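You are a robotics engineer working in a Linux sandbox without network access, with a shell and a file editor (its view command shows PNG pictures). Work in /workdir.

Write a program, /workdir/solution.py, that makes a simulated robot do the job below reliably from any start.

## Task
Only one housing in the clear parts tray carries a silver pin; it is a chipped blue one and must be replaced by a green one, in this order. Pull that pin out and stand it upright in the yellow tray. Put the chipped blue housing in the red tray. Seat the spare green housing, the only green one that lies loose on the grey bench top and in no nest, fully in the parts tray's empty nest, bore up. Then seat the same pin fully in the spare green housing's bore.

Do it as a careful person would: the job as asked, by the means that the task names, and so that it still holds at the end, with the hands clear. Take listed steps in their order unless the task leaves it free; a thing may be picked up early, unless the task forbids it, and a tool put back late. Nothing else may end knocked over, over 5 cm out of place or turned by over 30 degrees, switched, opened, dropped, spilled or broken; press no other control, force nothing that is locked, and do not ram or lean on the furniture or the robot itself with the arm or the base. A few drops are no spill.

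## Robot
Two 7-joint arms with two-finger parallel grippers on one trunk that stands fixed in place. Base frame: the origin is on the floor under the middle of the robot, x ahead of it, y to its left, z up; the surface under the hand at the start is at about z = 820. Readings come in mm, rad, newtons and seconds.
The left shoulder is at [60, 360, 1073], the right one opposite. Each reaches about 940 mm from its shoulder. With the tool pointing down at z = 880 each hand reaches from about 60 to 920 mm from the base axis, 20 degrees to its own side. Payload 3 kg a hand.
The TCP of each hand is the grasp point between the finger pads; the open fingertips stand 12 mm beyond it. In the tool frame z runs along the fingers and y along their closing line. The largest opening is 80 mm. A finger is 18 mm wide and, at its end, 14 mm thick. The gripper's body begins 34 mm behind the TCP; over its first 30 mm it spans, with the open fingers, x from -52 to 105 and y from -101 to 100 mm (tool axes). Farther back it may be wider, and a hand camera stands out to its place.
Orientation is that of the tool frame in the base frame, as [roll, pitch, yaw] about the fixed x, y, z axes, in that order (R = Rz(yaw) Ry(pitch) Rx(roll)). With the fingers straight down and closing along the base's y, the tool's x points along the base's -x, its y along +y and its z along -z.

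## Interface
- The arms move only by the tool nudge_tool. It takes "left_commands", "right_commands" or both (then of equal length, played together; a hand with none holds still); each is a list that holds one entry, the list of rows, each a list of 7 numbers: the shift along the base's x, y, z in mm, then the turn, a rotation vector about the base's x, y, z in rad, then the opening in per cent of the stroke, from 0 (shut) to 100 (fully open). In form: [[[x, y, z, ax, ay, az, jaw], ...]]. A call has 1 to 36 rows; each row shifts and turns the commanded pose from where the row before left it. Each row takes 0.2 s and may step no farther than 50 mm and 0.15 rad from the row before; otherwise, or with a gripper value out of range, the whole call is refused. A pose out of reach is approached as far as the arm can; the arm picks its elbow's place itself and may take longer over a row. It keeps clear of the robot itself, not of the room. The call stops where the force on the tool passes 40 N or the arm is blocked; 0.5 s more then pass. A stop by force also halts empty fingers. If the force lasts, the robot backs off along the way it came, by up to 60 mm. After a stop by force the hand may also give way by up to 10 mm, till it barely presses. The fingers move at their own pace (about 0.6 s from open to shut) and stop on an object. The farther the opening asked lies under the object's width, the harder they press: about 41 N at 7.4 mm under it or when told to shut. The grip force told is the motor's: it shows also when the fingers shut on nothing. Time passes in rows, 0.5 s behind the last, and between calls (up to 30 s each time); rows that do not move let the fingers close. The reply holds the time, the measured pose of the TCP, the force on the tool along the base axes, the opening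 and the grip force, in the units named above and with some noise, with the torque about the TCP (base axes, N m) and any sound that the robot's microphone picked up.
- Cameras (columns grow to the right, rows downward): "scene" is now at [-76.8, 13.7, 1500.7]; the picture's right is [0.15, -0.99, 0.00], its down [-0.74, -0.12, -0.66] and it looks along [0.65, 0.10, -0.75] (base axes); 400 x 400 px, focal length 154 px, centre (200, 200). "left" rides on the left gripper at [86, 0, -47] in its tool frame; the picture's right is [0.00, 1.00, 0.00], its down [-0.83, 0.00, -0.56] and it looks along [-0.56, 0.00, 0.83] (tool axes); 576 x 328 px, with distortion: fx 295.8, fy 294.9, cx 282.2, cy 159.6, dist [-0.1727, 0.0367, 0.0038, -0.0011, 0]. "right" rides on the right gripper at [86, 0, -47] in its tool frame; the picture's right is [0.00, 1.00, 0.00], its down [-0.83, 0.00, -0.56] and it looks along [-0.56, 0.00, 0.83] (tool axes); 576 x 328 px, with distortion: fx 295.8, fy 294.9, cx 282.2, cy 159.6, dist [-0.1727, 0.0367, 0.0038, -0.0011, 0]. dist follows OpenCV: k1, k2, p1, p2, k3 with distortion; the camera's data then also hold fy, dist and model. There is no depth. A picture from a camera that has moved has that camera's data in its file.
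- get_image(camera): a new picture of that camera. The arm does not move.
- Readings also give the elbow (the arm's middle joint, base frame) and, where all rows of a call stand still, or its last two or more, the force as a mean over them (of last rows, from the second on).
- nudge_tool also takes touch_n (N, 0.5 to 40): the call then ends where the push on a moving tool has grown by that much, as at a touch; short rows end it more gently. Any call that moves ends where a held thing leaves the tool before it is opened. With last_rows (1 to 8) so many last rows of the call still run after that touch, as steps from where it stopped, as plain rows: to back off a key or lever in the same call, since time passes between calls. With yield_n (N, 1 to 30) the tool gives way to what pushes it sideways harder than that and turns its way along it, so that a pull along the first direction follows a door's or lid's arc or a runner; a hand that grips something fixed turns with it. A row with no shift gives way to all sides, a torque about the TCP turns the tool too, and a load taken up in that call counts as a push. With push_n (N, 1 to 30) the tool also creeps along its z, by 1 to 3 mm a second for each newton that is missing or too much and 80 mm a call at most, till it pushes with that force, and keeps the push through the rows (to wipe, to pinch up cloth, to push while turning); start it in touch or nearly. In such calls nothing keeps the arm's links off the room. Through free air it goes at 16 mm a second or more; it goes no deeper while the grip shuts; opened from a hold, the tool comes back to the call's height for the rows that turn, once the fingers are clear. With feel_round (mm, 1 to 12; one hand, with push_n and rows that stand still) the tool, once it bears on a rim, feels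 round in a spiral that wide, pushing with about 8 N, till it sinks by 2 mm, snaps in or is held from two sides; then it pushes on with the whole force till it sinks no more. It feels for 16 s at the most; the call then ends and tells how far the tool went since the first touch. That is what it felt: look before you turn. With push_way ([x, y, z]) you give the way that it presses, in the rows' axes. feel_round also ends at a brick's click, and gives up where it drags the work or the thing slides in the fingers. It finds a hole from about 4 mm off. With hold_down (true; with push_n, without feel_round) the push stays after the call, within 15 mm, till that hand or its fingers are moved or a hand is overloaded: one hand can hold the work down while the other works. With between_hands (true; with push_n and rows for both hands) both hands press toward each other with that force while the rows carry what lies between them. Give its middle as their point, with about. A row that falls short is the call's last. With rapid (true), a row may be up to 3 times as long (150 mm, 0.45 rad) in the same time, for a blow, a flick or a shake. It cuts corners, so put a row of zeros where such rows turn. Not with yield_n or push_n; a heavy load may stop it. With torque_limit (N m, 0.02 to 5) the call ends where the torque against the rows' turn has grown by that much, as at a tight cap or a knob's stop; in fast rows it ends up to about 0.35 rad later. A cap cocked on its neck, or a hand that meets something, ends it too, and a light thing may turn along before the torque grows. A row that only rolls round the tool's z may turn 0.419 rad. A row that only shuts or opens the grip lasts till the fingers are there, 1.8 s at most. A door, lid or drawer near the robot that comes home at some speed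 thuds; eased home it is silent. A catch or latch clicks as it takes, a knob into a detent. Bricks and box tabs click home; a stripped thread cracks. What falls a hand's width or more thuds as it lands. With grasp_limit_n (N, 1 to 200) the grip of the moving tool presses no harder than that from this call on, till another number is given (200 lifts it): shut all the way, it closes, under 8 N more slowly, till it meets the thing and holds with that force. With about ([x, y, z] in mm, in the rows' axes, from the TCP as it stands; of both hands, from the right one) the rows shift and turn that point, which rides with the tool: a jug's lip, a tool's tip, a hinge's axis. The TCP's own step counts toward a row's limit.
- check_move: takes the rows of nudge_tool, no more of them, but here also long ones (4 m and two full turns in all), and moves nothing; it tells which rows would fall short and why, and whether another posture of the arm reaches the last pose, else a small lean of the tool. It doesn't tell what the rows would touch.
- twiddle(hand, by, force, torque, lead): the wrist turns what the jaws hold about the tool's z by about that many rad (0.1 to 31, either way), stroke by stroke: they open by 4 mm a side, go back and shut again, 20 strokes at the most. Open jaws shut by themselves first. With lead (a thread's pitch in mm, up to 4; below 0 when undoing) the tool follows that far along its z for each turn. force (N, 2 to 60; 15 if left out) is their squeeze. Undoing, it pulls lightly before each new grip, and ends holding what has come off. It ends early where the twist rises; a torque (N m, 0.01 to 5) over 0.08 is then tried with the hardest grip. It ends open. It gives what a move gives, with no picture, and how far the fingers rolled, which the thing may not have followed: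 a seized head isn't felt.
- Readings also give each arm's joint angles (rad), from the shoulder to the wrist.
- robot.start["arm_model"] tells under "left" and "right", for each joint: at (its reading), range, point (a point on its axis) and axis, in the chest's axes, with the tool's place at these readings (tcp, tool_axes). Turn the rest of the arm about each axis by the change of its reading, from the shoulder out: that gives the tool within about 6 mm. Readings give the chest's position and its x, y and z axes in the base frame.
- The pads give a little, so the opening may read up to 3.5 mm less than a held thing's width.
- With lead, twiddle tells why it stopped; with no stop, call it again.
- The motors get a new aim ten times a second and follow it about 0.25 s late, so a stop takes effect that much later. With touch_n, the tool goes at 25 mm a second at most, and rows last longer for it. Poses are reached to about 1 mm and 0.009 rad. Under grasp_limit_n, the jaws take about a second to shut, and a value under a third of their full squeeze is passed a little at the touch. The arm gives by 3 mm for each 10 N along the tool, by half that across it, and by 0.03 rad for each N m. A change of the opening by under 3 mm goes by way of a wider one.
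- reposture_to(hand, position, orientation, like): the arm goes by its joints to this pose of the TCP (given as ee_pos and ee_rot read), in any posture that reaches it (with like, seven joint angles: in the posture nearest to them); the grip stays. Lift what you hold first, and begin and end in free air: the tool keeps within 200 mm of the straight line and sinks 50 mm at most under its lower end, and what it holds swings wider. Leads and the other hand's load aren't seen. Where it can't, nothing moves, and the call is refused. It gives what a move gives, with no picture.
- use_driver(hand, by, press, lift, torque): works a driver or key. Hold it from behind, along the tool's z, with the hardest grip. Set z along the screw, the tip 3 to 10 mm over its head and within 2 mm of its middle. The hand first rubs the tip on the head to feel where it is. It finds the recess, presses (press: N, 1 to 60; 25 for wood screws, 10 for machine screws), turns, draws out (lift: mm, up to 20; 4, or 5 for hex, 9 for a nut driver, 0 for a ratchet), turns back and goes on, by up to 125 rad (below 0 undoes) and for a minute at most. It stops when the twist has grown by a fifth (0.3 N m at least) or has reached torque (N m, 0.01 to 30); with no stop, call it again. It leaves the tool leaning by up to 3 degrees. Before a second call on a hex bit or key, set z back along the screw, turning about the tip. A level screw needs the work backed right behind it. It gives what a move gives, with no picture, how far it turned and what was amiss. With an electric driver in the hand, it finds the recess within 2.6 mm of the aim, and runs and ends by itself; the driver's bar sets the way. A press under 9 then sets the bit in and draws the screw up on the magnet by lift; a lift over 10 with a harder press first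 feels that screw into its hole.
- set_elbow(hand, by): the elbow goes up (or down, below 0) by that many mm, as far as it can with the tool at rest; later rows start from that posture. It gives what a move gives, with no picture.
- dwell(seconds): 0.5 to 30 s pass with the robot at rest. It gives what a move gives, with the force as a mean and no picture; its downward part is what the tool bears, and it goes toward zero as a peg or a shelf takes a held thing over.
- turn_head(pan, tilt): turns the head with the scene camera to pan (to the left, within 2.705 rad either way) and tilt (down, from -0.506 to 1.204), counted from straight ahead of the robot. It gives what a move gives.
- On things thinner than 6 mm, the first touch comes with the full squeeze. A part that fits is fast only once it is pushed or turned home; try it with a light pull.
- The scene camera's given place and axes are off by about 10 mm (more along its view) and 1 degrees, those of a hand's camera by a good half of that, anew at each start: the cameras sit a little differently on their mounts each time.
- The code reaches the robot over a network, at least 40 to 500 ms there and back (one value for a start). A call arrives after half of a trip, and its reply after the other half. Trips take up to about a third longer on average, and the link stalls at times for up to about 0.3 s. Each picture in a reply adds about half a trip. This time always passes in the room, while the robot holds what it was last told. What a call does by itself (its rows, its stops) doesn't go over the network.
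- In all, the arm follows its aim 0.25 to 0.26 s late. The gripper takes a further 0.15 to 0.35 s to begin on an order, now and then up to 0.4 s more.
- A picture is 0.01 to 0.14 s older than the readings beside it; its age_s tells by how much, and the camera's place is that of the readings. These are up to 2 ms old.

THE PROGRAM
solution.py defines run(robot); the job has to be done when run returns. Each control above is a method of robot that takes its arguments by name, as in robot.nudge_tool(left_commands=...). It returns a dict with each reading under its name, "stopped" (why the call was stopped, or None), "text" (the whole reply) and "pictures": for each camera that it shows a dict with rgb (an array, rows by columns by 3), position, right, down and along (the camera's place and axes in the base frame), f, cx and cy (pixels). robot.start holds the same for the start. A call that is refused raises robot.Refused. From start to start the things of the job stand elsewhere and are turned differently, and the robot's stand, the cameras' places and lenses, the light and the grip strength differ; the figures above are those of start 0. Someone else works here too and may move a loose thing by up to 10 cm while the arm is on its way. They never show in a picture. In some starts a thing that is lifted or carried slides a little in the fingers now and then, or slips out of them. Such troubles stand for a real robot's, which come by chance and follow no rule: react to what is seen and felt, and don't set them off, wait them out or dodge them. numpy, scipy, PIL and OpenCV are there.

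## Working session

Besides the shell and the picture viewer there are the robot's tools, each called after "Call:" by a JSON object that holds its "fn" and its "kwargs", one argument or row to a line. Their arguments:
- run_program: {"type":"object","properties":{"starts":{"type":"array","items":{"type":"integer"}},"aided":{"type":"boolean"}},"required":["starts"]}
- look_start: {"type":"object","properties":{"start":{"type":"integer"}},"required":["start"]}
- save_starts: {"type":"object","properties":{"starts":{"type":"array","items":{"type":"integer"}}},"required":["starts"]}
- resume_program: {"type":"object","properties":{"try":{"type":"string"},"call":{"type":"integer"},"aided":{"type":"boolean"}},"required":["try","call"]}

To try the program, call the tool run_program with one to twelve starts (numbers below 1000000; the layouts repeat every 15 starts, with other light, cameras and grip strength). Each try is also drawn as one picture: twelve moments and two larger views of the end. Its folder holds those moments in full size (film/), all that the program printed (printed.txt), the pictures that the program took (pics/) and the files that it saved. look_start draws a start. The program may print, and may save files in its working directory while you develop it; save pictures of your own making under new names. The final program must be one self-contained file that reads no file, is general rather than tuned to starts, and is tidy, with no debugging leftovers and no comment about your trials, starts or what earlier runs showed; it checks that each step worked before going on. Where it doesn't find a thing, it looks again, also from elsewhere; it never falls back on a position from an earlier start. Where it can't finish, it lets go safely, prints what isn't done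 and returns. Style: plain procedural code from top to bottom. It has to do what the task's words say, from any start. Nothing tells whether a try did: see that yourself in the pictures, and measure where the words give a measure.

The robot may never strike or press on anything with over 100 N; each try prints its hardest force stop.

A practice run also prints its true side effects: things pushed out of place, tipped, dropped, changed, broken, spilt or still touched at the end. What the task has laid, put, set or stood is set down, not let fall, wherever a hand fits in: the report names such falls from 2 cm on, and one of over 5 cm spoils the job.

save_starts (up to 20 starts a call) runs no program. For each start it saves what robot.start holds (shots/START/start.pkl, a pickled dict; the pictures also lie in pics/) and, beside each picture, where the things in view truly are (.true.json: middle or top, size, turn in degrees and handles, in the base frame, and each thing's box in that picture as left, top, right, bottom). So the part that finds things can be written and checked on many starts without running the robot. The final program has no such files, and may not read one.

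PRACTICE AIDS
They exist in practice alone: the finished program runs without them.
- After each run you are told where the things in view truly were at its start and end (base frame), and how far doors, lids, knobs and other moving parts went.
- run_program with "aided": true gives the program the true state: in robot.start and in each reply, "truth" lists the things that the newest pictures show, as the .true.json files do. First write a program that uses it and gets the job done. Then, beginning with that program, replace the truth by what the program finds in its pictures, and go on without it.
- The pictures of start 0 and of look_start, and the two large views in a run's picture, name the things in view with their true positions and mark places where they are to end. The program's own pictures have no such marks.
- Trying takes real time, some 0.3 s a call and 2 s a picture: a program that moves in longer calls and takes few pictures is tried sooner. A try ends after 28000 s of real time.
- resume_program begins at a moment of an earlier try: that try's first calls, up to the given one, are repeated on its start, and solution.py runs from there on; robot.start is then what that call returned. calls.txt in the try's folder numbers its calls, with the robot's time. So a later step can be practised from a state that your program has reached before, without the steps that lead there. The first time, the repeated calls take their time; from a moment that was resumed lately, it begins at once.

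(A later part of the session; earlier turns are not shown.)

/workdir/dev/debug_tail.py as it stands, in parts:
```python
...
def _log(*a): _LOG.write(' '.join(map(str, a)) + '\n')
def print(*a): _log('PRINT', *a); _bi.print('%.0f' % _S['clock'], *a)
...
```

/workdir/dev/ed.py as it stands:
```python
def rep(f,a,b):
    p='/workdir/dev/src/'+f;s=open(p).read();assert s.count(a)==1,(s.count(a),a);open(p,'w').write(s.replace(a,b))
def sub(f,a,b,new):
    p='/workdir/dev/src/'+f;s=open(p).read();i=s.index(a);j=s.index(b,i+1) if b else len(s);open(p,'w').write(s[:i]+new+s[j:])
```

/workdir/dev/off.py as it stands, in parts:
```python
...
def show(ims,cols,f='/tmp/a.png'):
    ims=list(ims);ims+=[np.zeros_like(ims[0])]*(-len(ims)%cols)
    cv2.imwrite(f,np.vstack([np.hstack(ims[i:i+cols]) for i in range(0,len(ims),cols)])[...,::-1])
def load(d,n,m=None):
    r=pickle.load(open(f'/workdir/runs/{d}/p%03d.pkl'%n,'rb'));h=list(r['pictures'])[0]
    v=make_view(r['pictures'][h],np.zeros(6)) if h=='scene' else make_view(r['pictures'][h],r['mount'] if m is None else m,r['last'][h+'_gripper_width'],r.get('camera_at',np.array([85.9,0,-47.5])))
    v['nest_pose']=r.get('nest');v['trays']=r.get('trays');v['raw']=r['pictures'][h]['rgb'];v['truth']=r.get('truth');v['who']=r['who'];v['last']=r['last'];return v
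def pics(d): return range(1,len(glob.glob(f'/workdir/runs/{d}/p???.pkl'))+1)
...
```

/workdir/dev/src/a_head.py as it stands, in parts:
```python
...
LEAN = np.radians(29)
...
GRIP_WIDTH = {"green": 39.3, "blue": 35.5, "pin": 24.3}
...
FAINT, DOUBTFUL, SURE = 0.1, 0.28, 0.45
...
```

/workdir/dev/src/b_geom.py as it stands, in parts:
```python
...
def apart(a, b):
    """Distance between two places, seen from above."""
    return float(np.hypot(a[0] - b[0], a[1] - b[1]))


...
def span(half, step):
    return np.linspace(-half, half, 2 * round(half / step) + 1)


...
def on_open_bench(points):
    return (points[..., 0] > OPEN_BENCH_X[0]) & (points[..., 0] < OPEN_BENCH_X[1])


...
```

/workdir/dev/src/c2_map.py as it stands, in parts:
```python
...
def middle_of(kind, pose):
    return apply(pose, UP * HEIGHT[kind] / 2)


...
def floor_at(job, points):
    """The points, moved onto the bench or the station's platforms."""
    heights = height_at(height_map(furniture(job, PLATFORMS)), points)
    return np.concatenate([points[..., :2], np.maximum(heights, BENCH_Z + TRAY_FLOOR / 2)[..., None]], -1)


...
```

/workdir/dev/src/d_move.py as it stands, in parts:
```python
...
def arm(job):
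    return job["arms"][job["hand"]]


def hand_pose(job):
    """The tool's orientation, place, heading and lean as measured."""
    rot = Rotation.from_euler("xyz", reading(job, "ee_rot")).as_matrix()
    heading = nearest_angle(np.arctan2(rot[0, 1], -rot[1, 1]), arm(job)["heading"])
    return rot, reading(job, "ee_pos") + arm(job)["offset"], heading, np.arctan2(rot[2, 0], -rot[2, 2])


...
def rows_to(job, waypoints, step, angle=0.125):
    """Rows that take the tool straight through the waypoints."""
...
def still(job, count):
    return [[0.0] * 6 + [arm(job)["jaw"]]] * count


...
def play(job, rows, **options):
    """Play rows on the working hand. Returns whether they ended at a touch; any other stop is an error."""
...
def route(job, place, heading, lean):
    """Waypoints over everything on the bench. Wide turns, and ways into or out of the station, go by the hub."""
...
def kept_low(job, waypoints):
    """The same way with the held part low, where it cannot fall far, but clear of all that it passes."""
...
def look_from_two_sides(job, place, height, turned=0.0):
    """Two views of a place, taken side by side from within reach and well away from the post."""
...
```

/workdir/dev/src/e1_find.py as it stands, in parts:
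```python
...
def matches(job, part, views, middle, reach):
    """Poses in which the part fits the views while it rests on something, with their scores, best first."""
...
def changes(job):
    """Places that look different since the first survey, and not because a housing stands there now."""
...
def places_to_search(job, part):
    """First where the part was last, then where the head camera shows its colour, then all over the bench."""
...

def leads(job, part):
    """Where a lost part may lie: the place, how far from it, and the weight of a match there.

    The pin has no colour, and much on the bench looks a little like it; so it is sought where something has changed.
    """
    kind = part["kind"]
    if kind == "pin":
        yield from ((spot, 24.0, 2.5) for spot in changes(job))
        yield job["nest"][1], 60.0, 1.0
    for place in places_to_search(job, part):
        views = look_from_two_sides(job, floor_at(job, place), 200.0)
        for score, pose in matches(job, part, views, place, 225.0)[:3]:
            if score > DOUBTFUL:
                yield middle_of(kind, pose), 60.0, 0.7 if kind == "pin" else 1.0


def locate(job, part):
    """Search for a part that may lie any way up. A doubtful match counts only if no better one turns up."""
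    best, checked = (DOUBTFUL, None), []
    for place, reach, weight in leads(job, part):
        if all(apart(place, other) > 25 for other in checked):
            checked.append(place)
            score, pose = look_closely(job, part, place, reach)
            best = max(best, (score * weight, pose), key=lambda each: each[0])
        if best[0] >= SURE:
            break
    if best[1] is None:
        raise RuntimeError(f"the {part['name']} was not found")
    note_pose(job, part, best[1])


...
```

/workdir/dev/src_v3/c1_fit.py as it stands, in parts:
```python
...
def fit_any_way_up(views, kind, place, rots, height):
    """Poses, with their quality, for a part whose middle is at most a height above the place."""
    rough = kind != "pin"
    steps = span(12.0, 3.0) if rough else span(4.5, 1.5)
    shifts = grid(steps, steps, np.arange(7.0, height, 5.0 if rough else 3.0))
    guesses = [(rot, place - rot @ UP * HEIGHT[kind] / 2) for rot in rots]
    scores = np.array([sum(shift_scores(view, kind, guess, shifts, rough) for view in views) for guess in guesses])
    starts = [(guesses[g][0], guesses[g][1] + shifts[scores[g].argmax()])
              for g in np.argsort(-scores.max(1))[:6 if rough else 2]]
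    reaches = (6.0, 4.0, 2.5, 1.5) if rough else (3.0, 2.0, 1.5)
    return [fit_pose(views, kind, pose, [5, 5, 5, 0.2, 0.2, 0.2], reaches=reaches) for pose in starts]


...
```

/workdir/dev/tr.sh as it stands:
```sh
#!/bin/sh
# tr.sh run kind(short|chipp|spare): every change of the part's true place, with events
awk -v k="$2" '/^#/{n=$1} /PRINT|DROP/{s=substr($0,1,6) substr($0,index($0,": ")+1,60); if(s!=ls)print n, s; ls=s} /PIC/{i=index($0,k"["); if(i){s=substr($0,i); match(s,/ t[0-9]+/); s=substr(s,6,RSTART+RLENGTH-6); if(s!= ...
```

```bash
cd /workdir/dev; PYTHONPATH=. python3 - <<'E'
from ed import *
rep('c1_fit.py','span(12.0, 3.0) if rough','span(15.0, 3.0) if rough')
sub('e1_find.py','def leads(','def locate(','''def leads(job, part):
    """Where a lost part may lie: the place, how far from it, and the weight of a match there.

    Much on the bench looks a little like the pin, and the station holds more housings like the spare;
    so these are sought first where something has changed.
    """
    kind, last = part["kind"], part["last_seen"]
    if kind == "pin":
        yield from ((spot, 24.0, 2.5) for spot in changes(job))
        yield job["nest"][1], 60.0, 1.0
    elif kind == "green" and last is not None and not on_open_bench(last):
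        yield from ((spot, 30.0, 1.0) for spot in sorted(changes(job), key=lambda spot: apart(spot, last)))
    for place in places_to_search(job, part):
        views = look_from_two_sides(job, floor_at(job, place), 200.0)
        for score, pose in matches(job, part, views, place, 225.0)[:3]:
            if score > DOUBTFUL:
                yield middle_of(kind, pose), 60.0, 0.7 if kind == "pin" else 1.0


''')
E
grep -n "look_closely" src/*.py; cat > h_far.py <<'E'

# ---- dev harness: let go of the part over the station on its way to the nest
_travel = travel
_DROPS = {}
MOST_TROUBLES, MOST_ALIKE = 14, 5
def travel(job, place, heading, lean=LEAN):
    step = job['todo'][0][0] if job['todo'] else ''
    if not _DROPS:
        _DROPS['rng'] = np.random.default_rng(int(abs(job['robot'].start['left_ee_pos'][0] * 1000)))
    if job['held'] and not job['held']['astray'] and step not in _DROPS and job['held']['kind'] in _KINDS and apart(place, hand_pose(job)[1]) > 120 and place[0] > 750:
        _DROPS[step] = 1
        rows = rows_to(job, kept_low(job, route(job, place, heading, lean)), 30.0, 0.13)
        xs = hand_pose(job)[1][0] + np.cumsum(np.array(rows)[:, 0])
        k = min(int(np.argmax(xs > _DROPS['rng'].uniform(690, 790))), len(rows) - 1)
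        rows = [list(r) for r in rows[:k + 2]] + still(job, 1)
        for r in rows[k:]: r[6] = (GRIP_WIDTH[job['held']['kind']] + 16) / 0.8
        _log('DROP', job['held']['kind'])
        for first in range(0, len(rows), 36):
            job['reply'] = job['robot'].nudge_tool(**{job['hand'] + '_commands': [rows[first:first + 36]]})
            arm(job)["heading"] += sum(row[5] for row in rows[first:first + 36]) / 2
            arm(job)["heading"] = hand_pose(job)[2]
        play(job, still(job, 4))
        raise RuntimeError('harness: did not drop')
    return _travel(job, place, heading, lean)
_locate = locate
def locate(job, part):
    try: return _locate(job, part)
    except RuntimeError as e:
        if 'not found' in str(e): raise KeyError('harness: give up, ' + str(e))
        raise
_KINDS = ('green', 'pin')
E
./build.sh dev h_far.py
```

```text
src/e1_find.py:148:def look_closely(job, part, place, reach=60.0):
src/e1_find.py:212:            score, pose = look_closely(job, part, place, reach)
src/e2_stray.py:153:    note_pose(job, part, look_closely(job, part, middle + stroke / 2)[1])
src/e2_stray.py:220:    note_pose(job, part, look_closely(job, part, spot)[1])
1618 /workdir/solution.py
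```

```bash
cd /workdir/dev; python3 - <<'E'
from off import *
d='022_start58'
L=[(n,load(d,n)['who'][-26:]) for n in range(58,72)];print(L)
show([cv2.resize(load(d,n)['raw'],None,fx=1.3,fy=1.3) for n in (58,64)],2)
E
```

```text
[(58, 'hanges>survey>look_down_on'), (59, 'hanges>survey>look_down_on'), (60, 'hanges>survey>look_down_on'), (61, 'hanges>survey>look_down_on'), (62, 'hanges>survey>look_down_on'), (63, 'hanges>survey>look_down_on'), (64, '>look_closely>look_down_on'), (65, '>look_closely>look_down_on'), (66, '>look_closely>look_down_on'), (67, '>look_closely>look_down_on'), (68, '>look_closely>look_down_on'), (69, '>look_closely>look_down_on'), (70, '>look_closely>look_down_on'), (71, '>look_closely>look_down_on')]
```

View /tmp/a.png

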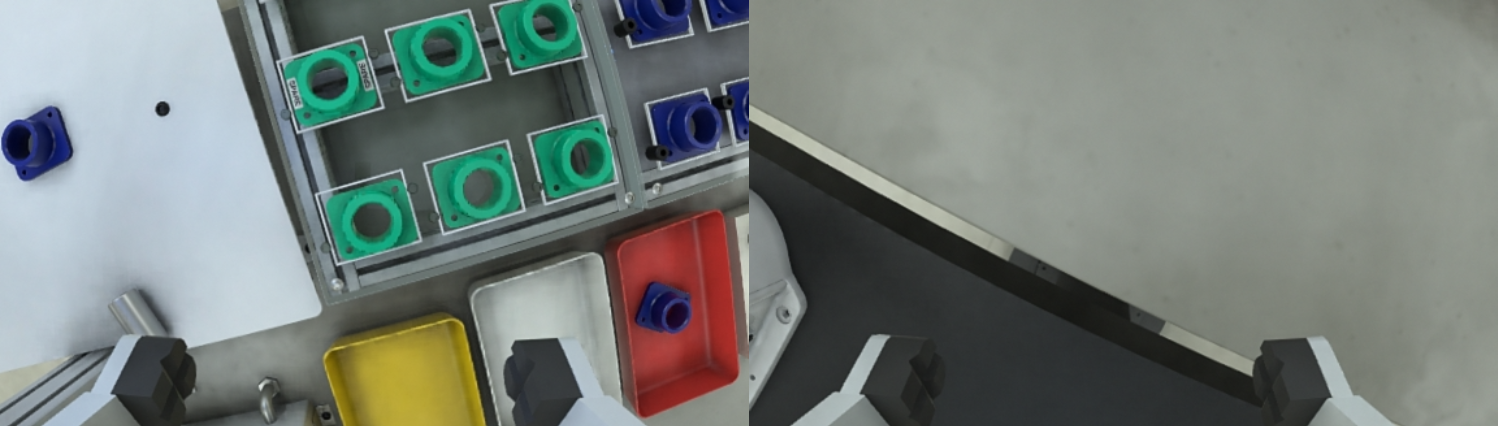

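Call:
{"fn": "run_program", "kwargs": {
  "starts": [67,68,69,70,71,72],
  "aided": true
}}

```text
start 67: the program ran to its end; ended at 487 s after 270 calls; force stops 0; side effects: none; picture: runs/024_start67/film.png
truly, at the start (base frame, mm): short aluminium pin middle [871.0, 129.0, 911.0], turned -90.0 degrees; hold tray top [590.0, 145.0, 822.0], turned -90.0 degrees; chipped bearing housing middle [871.0, 129.0, 898.0], turned -90.0 degrees; reject tray middle [590.0, -135.0, 837.0], turned -90.0 degrees; spare bearing housing middle [342.0, -19.0, 830.0], turned -51.0 degrees; middle left green nest top [871.0, 129.0, 887.0], turned -90.0 degrees; bore top [342.0, -19.0, 820.0], turned -31.0 degrees; inspect button middle [555.0, 262.0, 880.0], slid to -0.0 (shut 0.0, open 4.0); recipe dial middle [555.0, 317.0, 880.0], turned to -45.0 degrees (shut -45.0, open 45.0); beacon switch middle [555.0, 372.0, 880.0], turned to 90.0 degrees (shut 0.0, open 90.0); camera switch middle [555.0, 425.0, 880.0], turned to 90.0 degrees (shut 0.0, open 90.0); aluminium pin middle [533.0, -249.0, 853.0], turned -90.0 degrees; aluminium pin middle [637.0, -249.0, 853.0], turned -90.0 degrees; aluminium pin middle [585.0, -301.0, 853.0], turned -90.0 degrees; bearing housing middle [772.0, -218.0, 898.0], turned -90.0 degrees; hold tray middle [590.0, 145.0, 837.0], turned -90.0 degrees
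truly, at the end (base frame, mm): short aluminium pin middle [871.0, 127.0, 911.0], turned -162.0 degrees; hold tray top [590.0, 145.0, 822.0], turned -90.0 degrees; chipped bearing housing middle [589.0, -135.0, 835.0], turned -125.0 degrees; reject tray middle [590.0, -135.0, 837.0], turned -90.0 degrees; spare bearing housing middle [871.0, 127.0, 897.0], turned -90.0 degrees; middle left green nest top [871.0, 129.0, 887.0], turned -90.0 degrees; bore top [871.0, 127.0, 887.0], turned -70.0 degrees; camera data plug middle [540.0, -483.0, 877.0], turned 90.0 degrees; laptop power plug middle [540.0, -397.0, 865.0], turned 90.0 degrees; laptop middle [719.0, -717.0, 973.0], turned -122.0 degrees; aluminium pin middle [585.0, -301.0, 853.0], turned -90.0 degrees; aluminium pin middle [533.0, -249.0, 853.0], turned -90.0 degrees; pin block middle [585.0, -275.0, 832.0], turned 0.0 degrees
truly, parts that move: inspect button slides from 0 (shut) to 4 (open) mm: -0 at the start, -0 to -0 on the way, -0 at the end; recipe dial turns from -45 (shut) to 45 (open) degrees: -45 at the start, -45 to -45 on the way, -45 at the end; beacon switch turns from 0 (shut) to 90 (open) degrees: 90 at the start, 90 to 90 on the way, 90 at the end; camera switch turns from 0 (shut) to 90 (open) degrees: 90 at the start, 90 to 90 on the way, 90 at the end
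134 seating the spare housing in the nest: the spare housing is no longer where it was
192 seating the spare housing in the nest: the spare housing slipped out of the fingers
319 seating the pin in the spare housing: the pin slipped out of the fingers
487 The job is done.

start 68: the program ran to its end; ended at 1165 s after 533 calls; force stops 0; side effects: none; picture: runs/024_start68/film.png
truly, at the start (base frame, mm): short aluminium pin middle [871.0, 179.0, 911.0], turned -90.0 degrees; hold tray top [590.0, 195.0, 822.0], turned -90.0 degrees; chipped bearing housing middle [871.0, 179.0, 898.0], turned -90.0 degrees; reject tray middle [590.0, -85.0, 837.0], turned -90.0 degrees; spare bearing housing middle [422.0, -103.0, 830.0], turned 7.0 degrees; middle left green nest top [871.0, 179.0, 887.0], turned -90.0 degrees; bore top [422.0, -103.0, 820.0], turned 27.0 degrees; bearing housing middle [772.0, -168.0, 898.0], turned -90.0 degrees; bearing housing middle [772.0, -248.0, 898.0], turned -90.0 degrees; aluminium pin middle [637.0, -199.0, 853.0], turned -90.0 degrees; bearing housing middle [772.0, -86.0, 898.0], turned -91.0 degrees; aluminium pin middle [585.0, -251.0, 853.0], turned -90.0 degrees; aluminium pin middle [533.0, -199.0, 853.0], turned -90.0 degrees; pin block middle [585.0, -225.0, 832.0], turned 0.0 degrees; bearing housing middle [871.0, -168.0, 898.0], turned -90.0 degrees; bearing housing middle [871.0, -248.0, 898.0], turned -90.0 degrees
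truly, at the end (base frame, mm): short aluminium pin middle [870.0, 177.0, 911.0], turned -107.0 degrees; hold tray top [567.0, 194.0, 822.0], turned -87.0 degrees; chipped bearing housing middle [589.0, -84.0, 835.0], turned -127.0 degrees; reject tray middle [590.0, -85.0, 837.0], turned -90.0 degrees; spare bearing housing middle [870.0, 177.0, 897.0], turned -90.0 degrees; middle left green nest top [871.0, 179.0, 887.0], turned -90.0 degrees; bore top [870.0, 177.0, 887.0], turned -70.0 degrees; camera data plug middle [540.0, -433.0, 877.0], turned 90.0 degrees; laptop power plug middle [540.0, -347.0, 865.0], turned 90.0 degrees; laptop middle [719.0, -667.0, 973.0], turned -122.0 degrees; aluminium pin middle [585.0, -251.0, 853.0], turned -90.0 degrees
truly, parts that move: inspect button slides from 0 (shut) to 4 (open) mm: -0 at the start, -0 to -0 on the way, -0 at the end; recipe dial turns from -45 (shut) to 45 (open) degrees: -45 at the start, -45 to -45 on the way, -45 at the end; beacon switch turns from 0 (shut) to 90 (open) degrees: 90 at the start, 90 to 90 on the way, 90 at the end; camera switch turns from 0 (shut) to 90 (open) degrees: 90 at the start, 90 to 90 on the way, 90 at the end
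148 seating the spare housing in the nest: the spare housing slipped out of the fingers
172 seating the spare housing in the nest: the spare housing is out of reach
374 seating the spare housing in the nest: the hand met something on its way down to the spare housing
416 seating the spare housing in the nest: the spare housing slipped out of the fingers
556 seating the pin in the spare housing: the pin is no longer where it was
628 seating the pin in the spare housing: the pin slipped out of the fingers
718 seating the pin in the spare housing: the pin slipped out of the fingers
1165 The job is done.

start 69: the program ran to its end; ended at 353 s after 215 calls; force stops 0; side effects: none; picture: runs/024_start69/film.png
truly, at the start (base frame, mm): short aluminium pin middle [871.0, 29.0, 911.0], turned -90.0 degrees; hold tray top [590.0, 45.0, 822.0], turned -90.0 degrees; chipped bearing housing middle [871.0, 29.0, 898.0], turned -90.0 degrees; reject tray middle [590.0, -235.0, 837.0], turned -90.0 degrees; spare bearing housing middle [246.0, 97.0, 830.0], turned 19.0 degrees; middle left green nest top [871.0, 29.0, 887.0], turned -90.0 degrees; bore top [246.0, 97.0, 820.0], turned 39.0 degrees; beacon switch middle [555.0, 272.0, 880.0], turned to 90.0 degrees (shut 0.0, open 90.0); recipe dial middle [555.0, 217.0, 880.0], turned to -45.0 degrees (shut -45.0, open 45.0); camera switch middle [555.0, 325.0, 880.0], turned to 90.0 degrees (shut 0.0, open 90.0); inspect button middle [555.0, 162.0, 880.0], slid to -0.0 (shut 0.0, open 4.0); pass tray middle [590.0, -95.0, 837.0], turned -90.0 degrees; aluminium pin middle [533.0, -349.0, 853.0], turned -90.0 degrees; bearing housing middle [772.0, -236.0, 898.0], turned -91.0 degrees; bearing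 housing middle [772.0, -131.0, 897.0], turned -90.0 degrees; aluminium pin middle [637.0, -349.0, 853.0], turned -90.0 degrees
truly, at the end (base frame, mm): short aluminium pin middle [872.0, 29.0, 911.0], turned -99.0 degrees; hold tray top [590.0, 45.0, 822.0], turned -90.0 degrees; chipped bearing housing middle [593.0, -233.0, 835.0], turned -119.0 degrees; reject tray middle [590.0, -235.0, 837.0], turned -90.0 degrees; spare bearing housing middle [872.0, 29.0, 897.0], turned -90.0 degrees; middle left green nest top [871.0, 29.0, 887.0], turned -90.0 degrees; bore top [872.0, 29.0, 887.0], turned -70.0 degrees; camera data plug middle [540.0, -583.0, 877.0], turned 90.0 degrees; laptop power plug middle [540.0, -497.0, 865.0], turned 90.0 degrees; aluminium pin middle [585.0, -401.0, 853.0], turned -90.0 degrees; aluminium pin middle [533.0, -349.0, 853.0], turned -90.0 degrees; pin block middle [585.0, -375.0, 832.0], turned 0.0 degrees; aluminium pin middle [637.0, -349.0, 853.0], turned -90.0 degrees
truly, parts that move: beacon switch turns from 0 (shut) to 90 (open) degrees: 90 at the start, 90 to 90 on the way, 90 at the end; recipe dial turns from -45 (shut) to 45 (open) degrees: -45 at the start, -45 to -45 on the way, -45 at the end; camera switch turns from 0 (shut) to 90 (open) degrees: 90 at the start, 90 to 90 on the way, 90 at the end; inspect button slides from 0 (shut) to 4 (open) mm: -0 at the start, -0 to -0 on the way, -0 at the end
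148 seating the spare housing in the nest: the spare housing slipped out of the fingers
283 seating the pin in the spare housing: the pin slipped out of the fingers
353 The job is done.

start 70: the program ran to its end; ended at 349 s after 140 calls; force stops 0; side effects: none; picture: runs/024_start70/film.png
truly, at the start (base frame, mm): short aluminium pin middle [871.0, 129.0, 911.0], turned -90.0 degrees; hold tray top [590.0, 145.0, 822.0], turned -90.0 degrees; chipped bearing housing middle [871.0, 129.0, 898.0], turned -90.0 degrees; reject tray middle [590.0, -135.0, 837.0], turned -90.0 degrees; spare bearing housing middle [280.0, 219.0, 830.0], turned 127.0 degrees; middle left green nest top [871.0, 129.0, 887.0], turned -90.0 degrees; bore top [280.0, 219.0, 820.0], turned 147.0 degrees; beacon switch middle [555.0, 372.0, 880.0], turned to 90.0 degrees (shut 0.0, open 90.0); recipe dial middle [555.0, 317.0, 880.0], turned to -45.0 degrees (shut -45.0, open 45.0); camera switch middle [555.0, 425.0, 880.0], turned to 90.0 degrees (shut 0.0, open 90.0); inspect button middle [555.0, 262.0, 880.0], slid to -0.0 (shut 0.0, open 4.0); bearing housing middle [772.0, -136.0, 898.0], turned -91.0 degrees; bearing housing middle [772.0, -31.0, 897.0], turned -90.0 degrees; bearing housing middle [772.0, -218.0, 898.0], turned -90.0 degrees; aluminium pin middle [637.0, -249.0, 853.0], turned -90.0 degrees; pass tray middle [590.0, 5.0, 837.0], turned -90.0 degrees
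truly, at the end (base frame, mm): short aluminium pin middle [589.0, 144.0, 848.0], turned -124.0 degrees; hold tray top [589.0, 145.0, 822.0], turned -90.0 degrees; chipped bearing housing middle [590.0, -135.0, 835.0], turned -124.0 degrees; reject tray middle [590.0, -135.0, 837.0], turned -90.0 degrees; spare bearing housing middle [702.0, 133.0, 842.0], turned -87.0 degrees; middle left green nest top [871.0, 129.0, 887.0], turned -90.0 degrees; bore top [712.0, 133.0, 845.0], turned -92.0 degrees; camera data plug middle [540.0, -483.0, 877.0], turned 90.0 degrees; laptop power plug middle [540.0, -397.0, 865.0], turned 90.0 degrees; beacon switch middle [555.0, 372.0, 880.0], turned to 90.0 degrees (shut 0.0, open 90.0); recipe dial middle [555.0, 317.0, 880.0], turned to -45.0 degrees (shut -45.0, open 45.0); laptop middle [719.0, -717.0, 973.0], turned -122.0 degrees; inspect button middle [555.0, 262.0, 880.0], slid to -0.0 (shut 0.0, open 4.0); aluminium pin middle [585.0, -301.0, 853.0], turned -90.0 degrees; aluminium pin middle [533.0, -249.0, 853.0], turned -90.0 degrees; pin block middle [585.0, -275.0, 832.0], turned 0.0 degrees
truly, parts that move: beacon switch turns from 0 (shut) to 90 (open) degrees: 90 at the start, 90 to 90 on the way, 90 at the end; recipe dial turns from -45 (shut) to 45 (open) degrees: -45 at the start, -45 to -45 on the way, -45 at the end; camera switch turns from 0 (shut) to 90 (open) degrees: 90 at the start, 90 to 90 on the way, 90 at the end; inspect button slides from 0 (shut) to 4 (open) mm: -0 at the start, -0 to -0 on the way, -0 at the end
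195 seating the spare housing in the nest: the spare housing slipped out of the fingers
223 seating the spare housing in the nest: there is no room to take the spare housing
249 seating the spare housing in the nest: there is no room to take the spare housing
277 seating the spare housing in the nest: there is no room to take the spare housing
306 seating the spare housing in the nest: there is no room to take the spare housing
334 seating the spare housing in the nest: there is no room to take the spare housing
349 Not done: seating the spare housing in the nest; seating the pin in the spare housing

start 71: the program ran to its end; ended at 744 s after 376 calls; force stops 0; side effects: none; picture: runs/024_start71/film.png
truly, at the start (base frame, mm): short aluminium pin middle [871.0, 179.0, 911.0], turned -90.0 degrees; hold tray top [590.0, 195.0, 822.0], turned -90.0 degrees; chipped bearing housing middle [871.0, 179.0, 898.0], turned -90.0 degrees; reject tray middle [590.0, -85.0, 837.0], turned -90.0 degrees; spare bearing housing middle [339.0, -149.0, 830.0], turned 53.0 degrees; middle left green nest top [871.0, 179.0, 887.0], turned -90.0 degrees; bore top [339.0, -149.0, 820.0], turned 73.0 degrees; aluminium pin middle [533.0, -199.0, 853.0], turned -90.0 degrees; inspect button middle [555.0, 312.0, 880.0], slid to -0.0 (shut 0.0, open 4.0); recipe dial middle [555.0, 367.0, 880.0], turned to -45.0 degrees (shut -45.0, open 45.0); aluminium pin middle [585.0, -251.0, 853.0], turned -90.0 degrees; aluminium pin middle [637.0, -199.0, 853.0], turned -90.0 degrees; beacon switch middle [555.0, 422.0, 880.0], turned to 90.0 degrees (shut 0.0, open 90.0); pin block middle [585.0, -225.0, 832.0], turned 0.0 degrees; laptop power plug middle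 [540.0, -347.0, 865.0], turned 90.0 degrees; camera switch middle [555.0, 475.0, 880.0], turned to 90.0 degrees (shut 0.0, open 90.0)
truly, at the end (base frame, mm): short aluminium pin middle [871.0, 176.0, 911.0], turned -148.0 degrees; hold tray top [577.0, 195.0, 822.0], turned -92.0 degrees; chipped bearing housing middle [589.0, -86.0, 835.0], turned -127.0 degrees; reject tray middle [590.0, -85.0, 837.0], turned -90.0 degrees; spare bearing housing middle [871.0, 177.0, 897.0], turned 90.0 degrees; middle left green nest top [871.0, 179.0, 887.0], turned -90.0 degrees; bore top [871.0, 177.0, 887.0], turned 110.0 degrees; camera data plug middle [540.0, -433.0, 877.0], turned 90.0 degrees; recipe dial middle [555.0, 367.0, 880.0], turned to -45.0 degrees (shut -45.0, open 45.0); laptop power plug middle [540.0, -347.0, 865.0], turned 90.0 degrees; inspect button middle [555.0, 312.0, 880.0], slid to -0.0 (shut 0.0, open 4.0); laptop middle [719.0, -667.0, 973.0], turned -122.0 degrees; aluminium pin middle [585.0, -251.0, 853.0], turned -90.0 degrees
truly, parts that move: inspect button slides from 0 (shut) to 4 (open) mm: -0 at the start, -0 to -0 on the way, -0 at the end; recipe dial turns from -45 (shut) to 45 (open) degrees: -45 at the start, -45 to -45 on the way, -45 at the end; beacon switch turns from 0 (shut) to 90 (open) degrees: 90 at the start, 90 to 90 on the way, 90 at the end; camera switch turns from 0 (shut) to 90 (open) degrees: 90 at the start, 90 to 90 on the way, 90 at the end
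171 seating the spare housing in the nest: the spare housing slipped out of the fingers
456 seating the spare housing in the nest: the spare housing slipped out of the fingers
588 seating the spare housing in the nest: the spare housing slipped out of the fingers
662 seating the pin in the spare housing: the pin slipped out of the fingers
744 The job is done.

start 72: the program ran to its end; ended at 404 s after 239 calls; force stops 0; side effects: none; picture: runs/024_start72/film.png
truly, at the start (base frame, mm): short aluminium pin middle [871.0, 179.0, 911.0], turned -90.0 degrees; hold tray top [590.0, 195.0, 822.0], turned -90.0 degrees; chipped bearing housing middle [871.0, 179.0, 898.0], turned -90.0 degrees; reject tray middle [590.0, -85.0, 837.0], turned -90.0 degrees; spare bearing housing middle [369.0, 63.0, 830.0], turned 113.0 degrees; middle left green nest top [871.0, 179.0, 887.0], turned -90.0 degrees; bore top [369.0, 63.0, 820.0], turned 133.0 degrees; inspect button middle [555.0, 312.0, 880.0], slid to -0.0 (shut 0.0, open 4.0); recipe dial middle [555.0, 367.0, 880.0], turned to -45.0 degrees (shut -45.0, open 45.0); aluminium pin middle [533.0, -199.0, 853.0], turned -90.0 degrees; beacon switch middle [555.0, 422.0, 880.0], turned to 90.0 degrees (shut 0.0, open 90.0); aluminium pin middle [585.0, -251.0, 853.0], turned -90.0 degrees; camera switch middle [555.0, 475.0, 880.0], turned to 90.0 degrees (shut 0.0, open 90.0); aluminium pin middle [637.0, -199.0, 853.0], turned -90.0 degrees; pin block middle [585.0, -225.0, 832.0], turned 0.0 degrees; laptop power plug middle [540.0, -347.0, 865.0], turned 90.0 degrees
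truly, at the end (base frame, mm): short aluminium pin middle [871.0, 179.0, 911.0], turned -104.0 degrees; hold tray top [590.0, 195.0, 822.0], turned -90.0 degrees; chipped bearing housing middle [592.0, -85.0, 835.0], turned -127.0 degrees; reject tray middle [590.0, -85.0, 837.0], turned -90.0 degrees; spare bearing housing middle [871.0, 179.0, 897.0], turned 90.0 degrees; middle left green nest top [871.0, 179.0, 887.0], turned -90.0 degrees; bore top [871.0, 179.0, 887.0], turned 110.0 degrees; camera data plug middle [540.0, -433.0, 877.0], turned 90.0 degrees; laptop power plug middle [540.0, -347.0, 865.0], turned 90.0 degrees; laptop middle [719.0, -667.0, 973.0], turned -122.0 degrees; aluminium pin middle [585.0, -251.0, 853.0], turned -90.0 degrees
truly, parts that move: inspect button slides from 0 (shut) to 4 (open) mm: -0 at the start, -0 to -0 on the way, -0 at the end; recipe dial turns from -45 (shut) to 45 (open) degrees: -45 at the start, -45 to -45 on the way, -45 at the end; beacon switch turns from 0 (shut) to 90 (open) degrees: 90 at the start, 90 to 90 on the way, 90 at the end; camera switch turns from 0 (shut) to 90 (open) degrees: 90 at the start, 90 to 90 on the way, 90 at the end
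139 seating the spare housing in the nest: the spare housing is no longer where it was
180 seating the spare housing in the nest: the spare housing slipped out of the fingers
312 seating the pin in the spare housing: the pin slipped out of the fingers
404 The job is done.
```

```bash
cd /workdir/dev; grep "matches" /workdir/runs/024_start70/log.txt | tail -3;  ./tr.sh 024_start68 spare; ./tr.sh 024_start68 short | tail -12; ./tr.sh 024_start71 spare; python3 - <<'E'
from off import *
d='024_start70'
ns=[n for n in pics(d) if 'closely' in load(d,n)['who']][-2:];print(ns)
show([cv2.resize(load(d,n)['raw'],None,fx=1.3,fy=1.3) for n in ns],2)
E
```

```text
        matches green ['0.46 [700.  132.9 839.3] t97']
        matches green ['0.54 [700.9 132.  841.4] t98']
        matches green ['0.51 [700.3 131.6 839.5] t98']
#4 p1 look_over_bench [422, -103, 830] y7.0 t0
#84 DROP gDROP green
#88 PRINT  the spare housing slipped out of the fingers
#93 p31 look_down_on [697, 162, 842] y-91.0 t103
#99 PRINT  the spare housing is out of reach
#116 p39 look_down_on [701, 168, 842] y-91.0 t105
#125 p41 look_down_on [700, 229, 842] y-91.0 t105
#163 p49 look_down_on [705, 241, 842] y-92.0 t105
#170 PRINT  the hand met something on its way down to the spare housing
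#188 PRINT  the spare housing slipped out of the fingers
#190 p55 look_down_on [411, 14, 830] y-148.0 t180
#214 p61 look_down_on [396, 2, 842] y-57.0 t103
#233 p65 look_down_on [390, -2, 830] y-59.0 t0
#263 p74 let_go [871, 179, 897] y-90.0 t0
#267 PRINT  the pin is no longer where it was
#311 PRINT  the pin slipped out of the fingers
#362 DROP pDROP pin
#366 PRINT  the pin slipped out of the fingers
#530 p187 let_go [870, 177, 897] y-90.0 t0
#533 PRINT PRINT The job is done.
#170 PRINT  the hand met something on its way down to the spare housing
#172 p51 look_down_on [591, 195, 848] y-128.0 t0
#188 PRINT  the spare housing slipped out of the fingers
#190 p55 look_down_on [568, 194, 848] y-124.0 t0
#267 PRINT  the pin is no longer where it was
#311 PRINT  the pin slipped out of the fingers
#316 p95 look_down_on [564, 192, 848] y-130.0 t0
#362 DROP pDROP pin
#366 PRINT  the pin slipped out of the fingers
#371 p115 look_down_on [727, 190, 914] y-109.0 t0
#530 p187 let_go [870, 177, 911] y-107.0 t0
#533 PRINT PRINT The job is done.
#4 p1 look_over_bench [339, -149, 830] y53.0 t0
#94 DROP gDROP green
#98 PRINT  the spare housing slipped out of the fingers
#100 p33 look_down_on [703, 157, 842] y100.0 t103
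#121 p41 look_down_on [694, 155, 842] y100.0 t125
#181 p64 look_down_on [391, -2, 842] y123.0 t105
#201 p68 look_down_on [347, -21, 830] y105.0 t0
#216 PRINT  the spare housing slipped out of the fingers
#218 p72 look_down_on [699, 167, 843] y91.0 t123
#243 p78 look_down_on [347, -24, 830] y122.0 t180
#262 p82 look_down_on [368, -11, 842] y118.0 t105
#277 PRINT  the spare housing slipped out of the fingers
#279 p85 look_down_on [352, -33, 830] y127.0 t0
#308 p96 let_go [872, 179, 897] y90.0 t0
#320 DROP pDROP pin
#324 PRINT  the pin slipped out of the fingers
#373 p118 let_go [871, 177, 897] y90.0 t0
#376 PRINT PRINT The job is done.
[53, 54]
```

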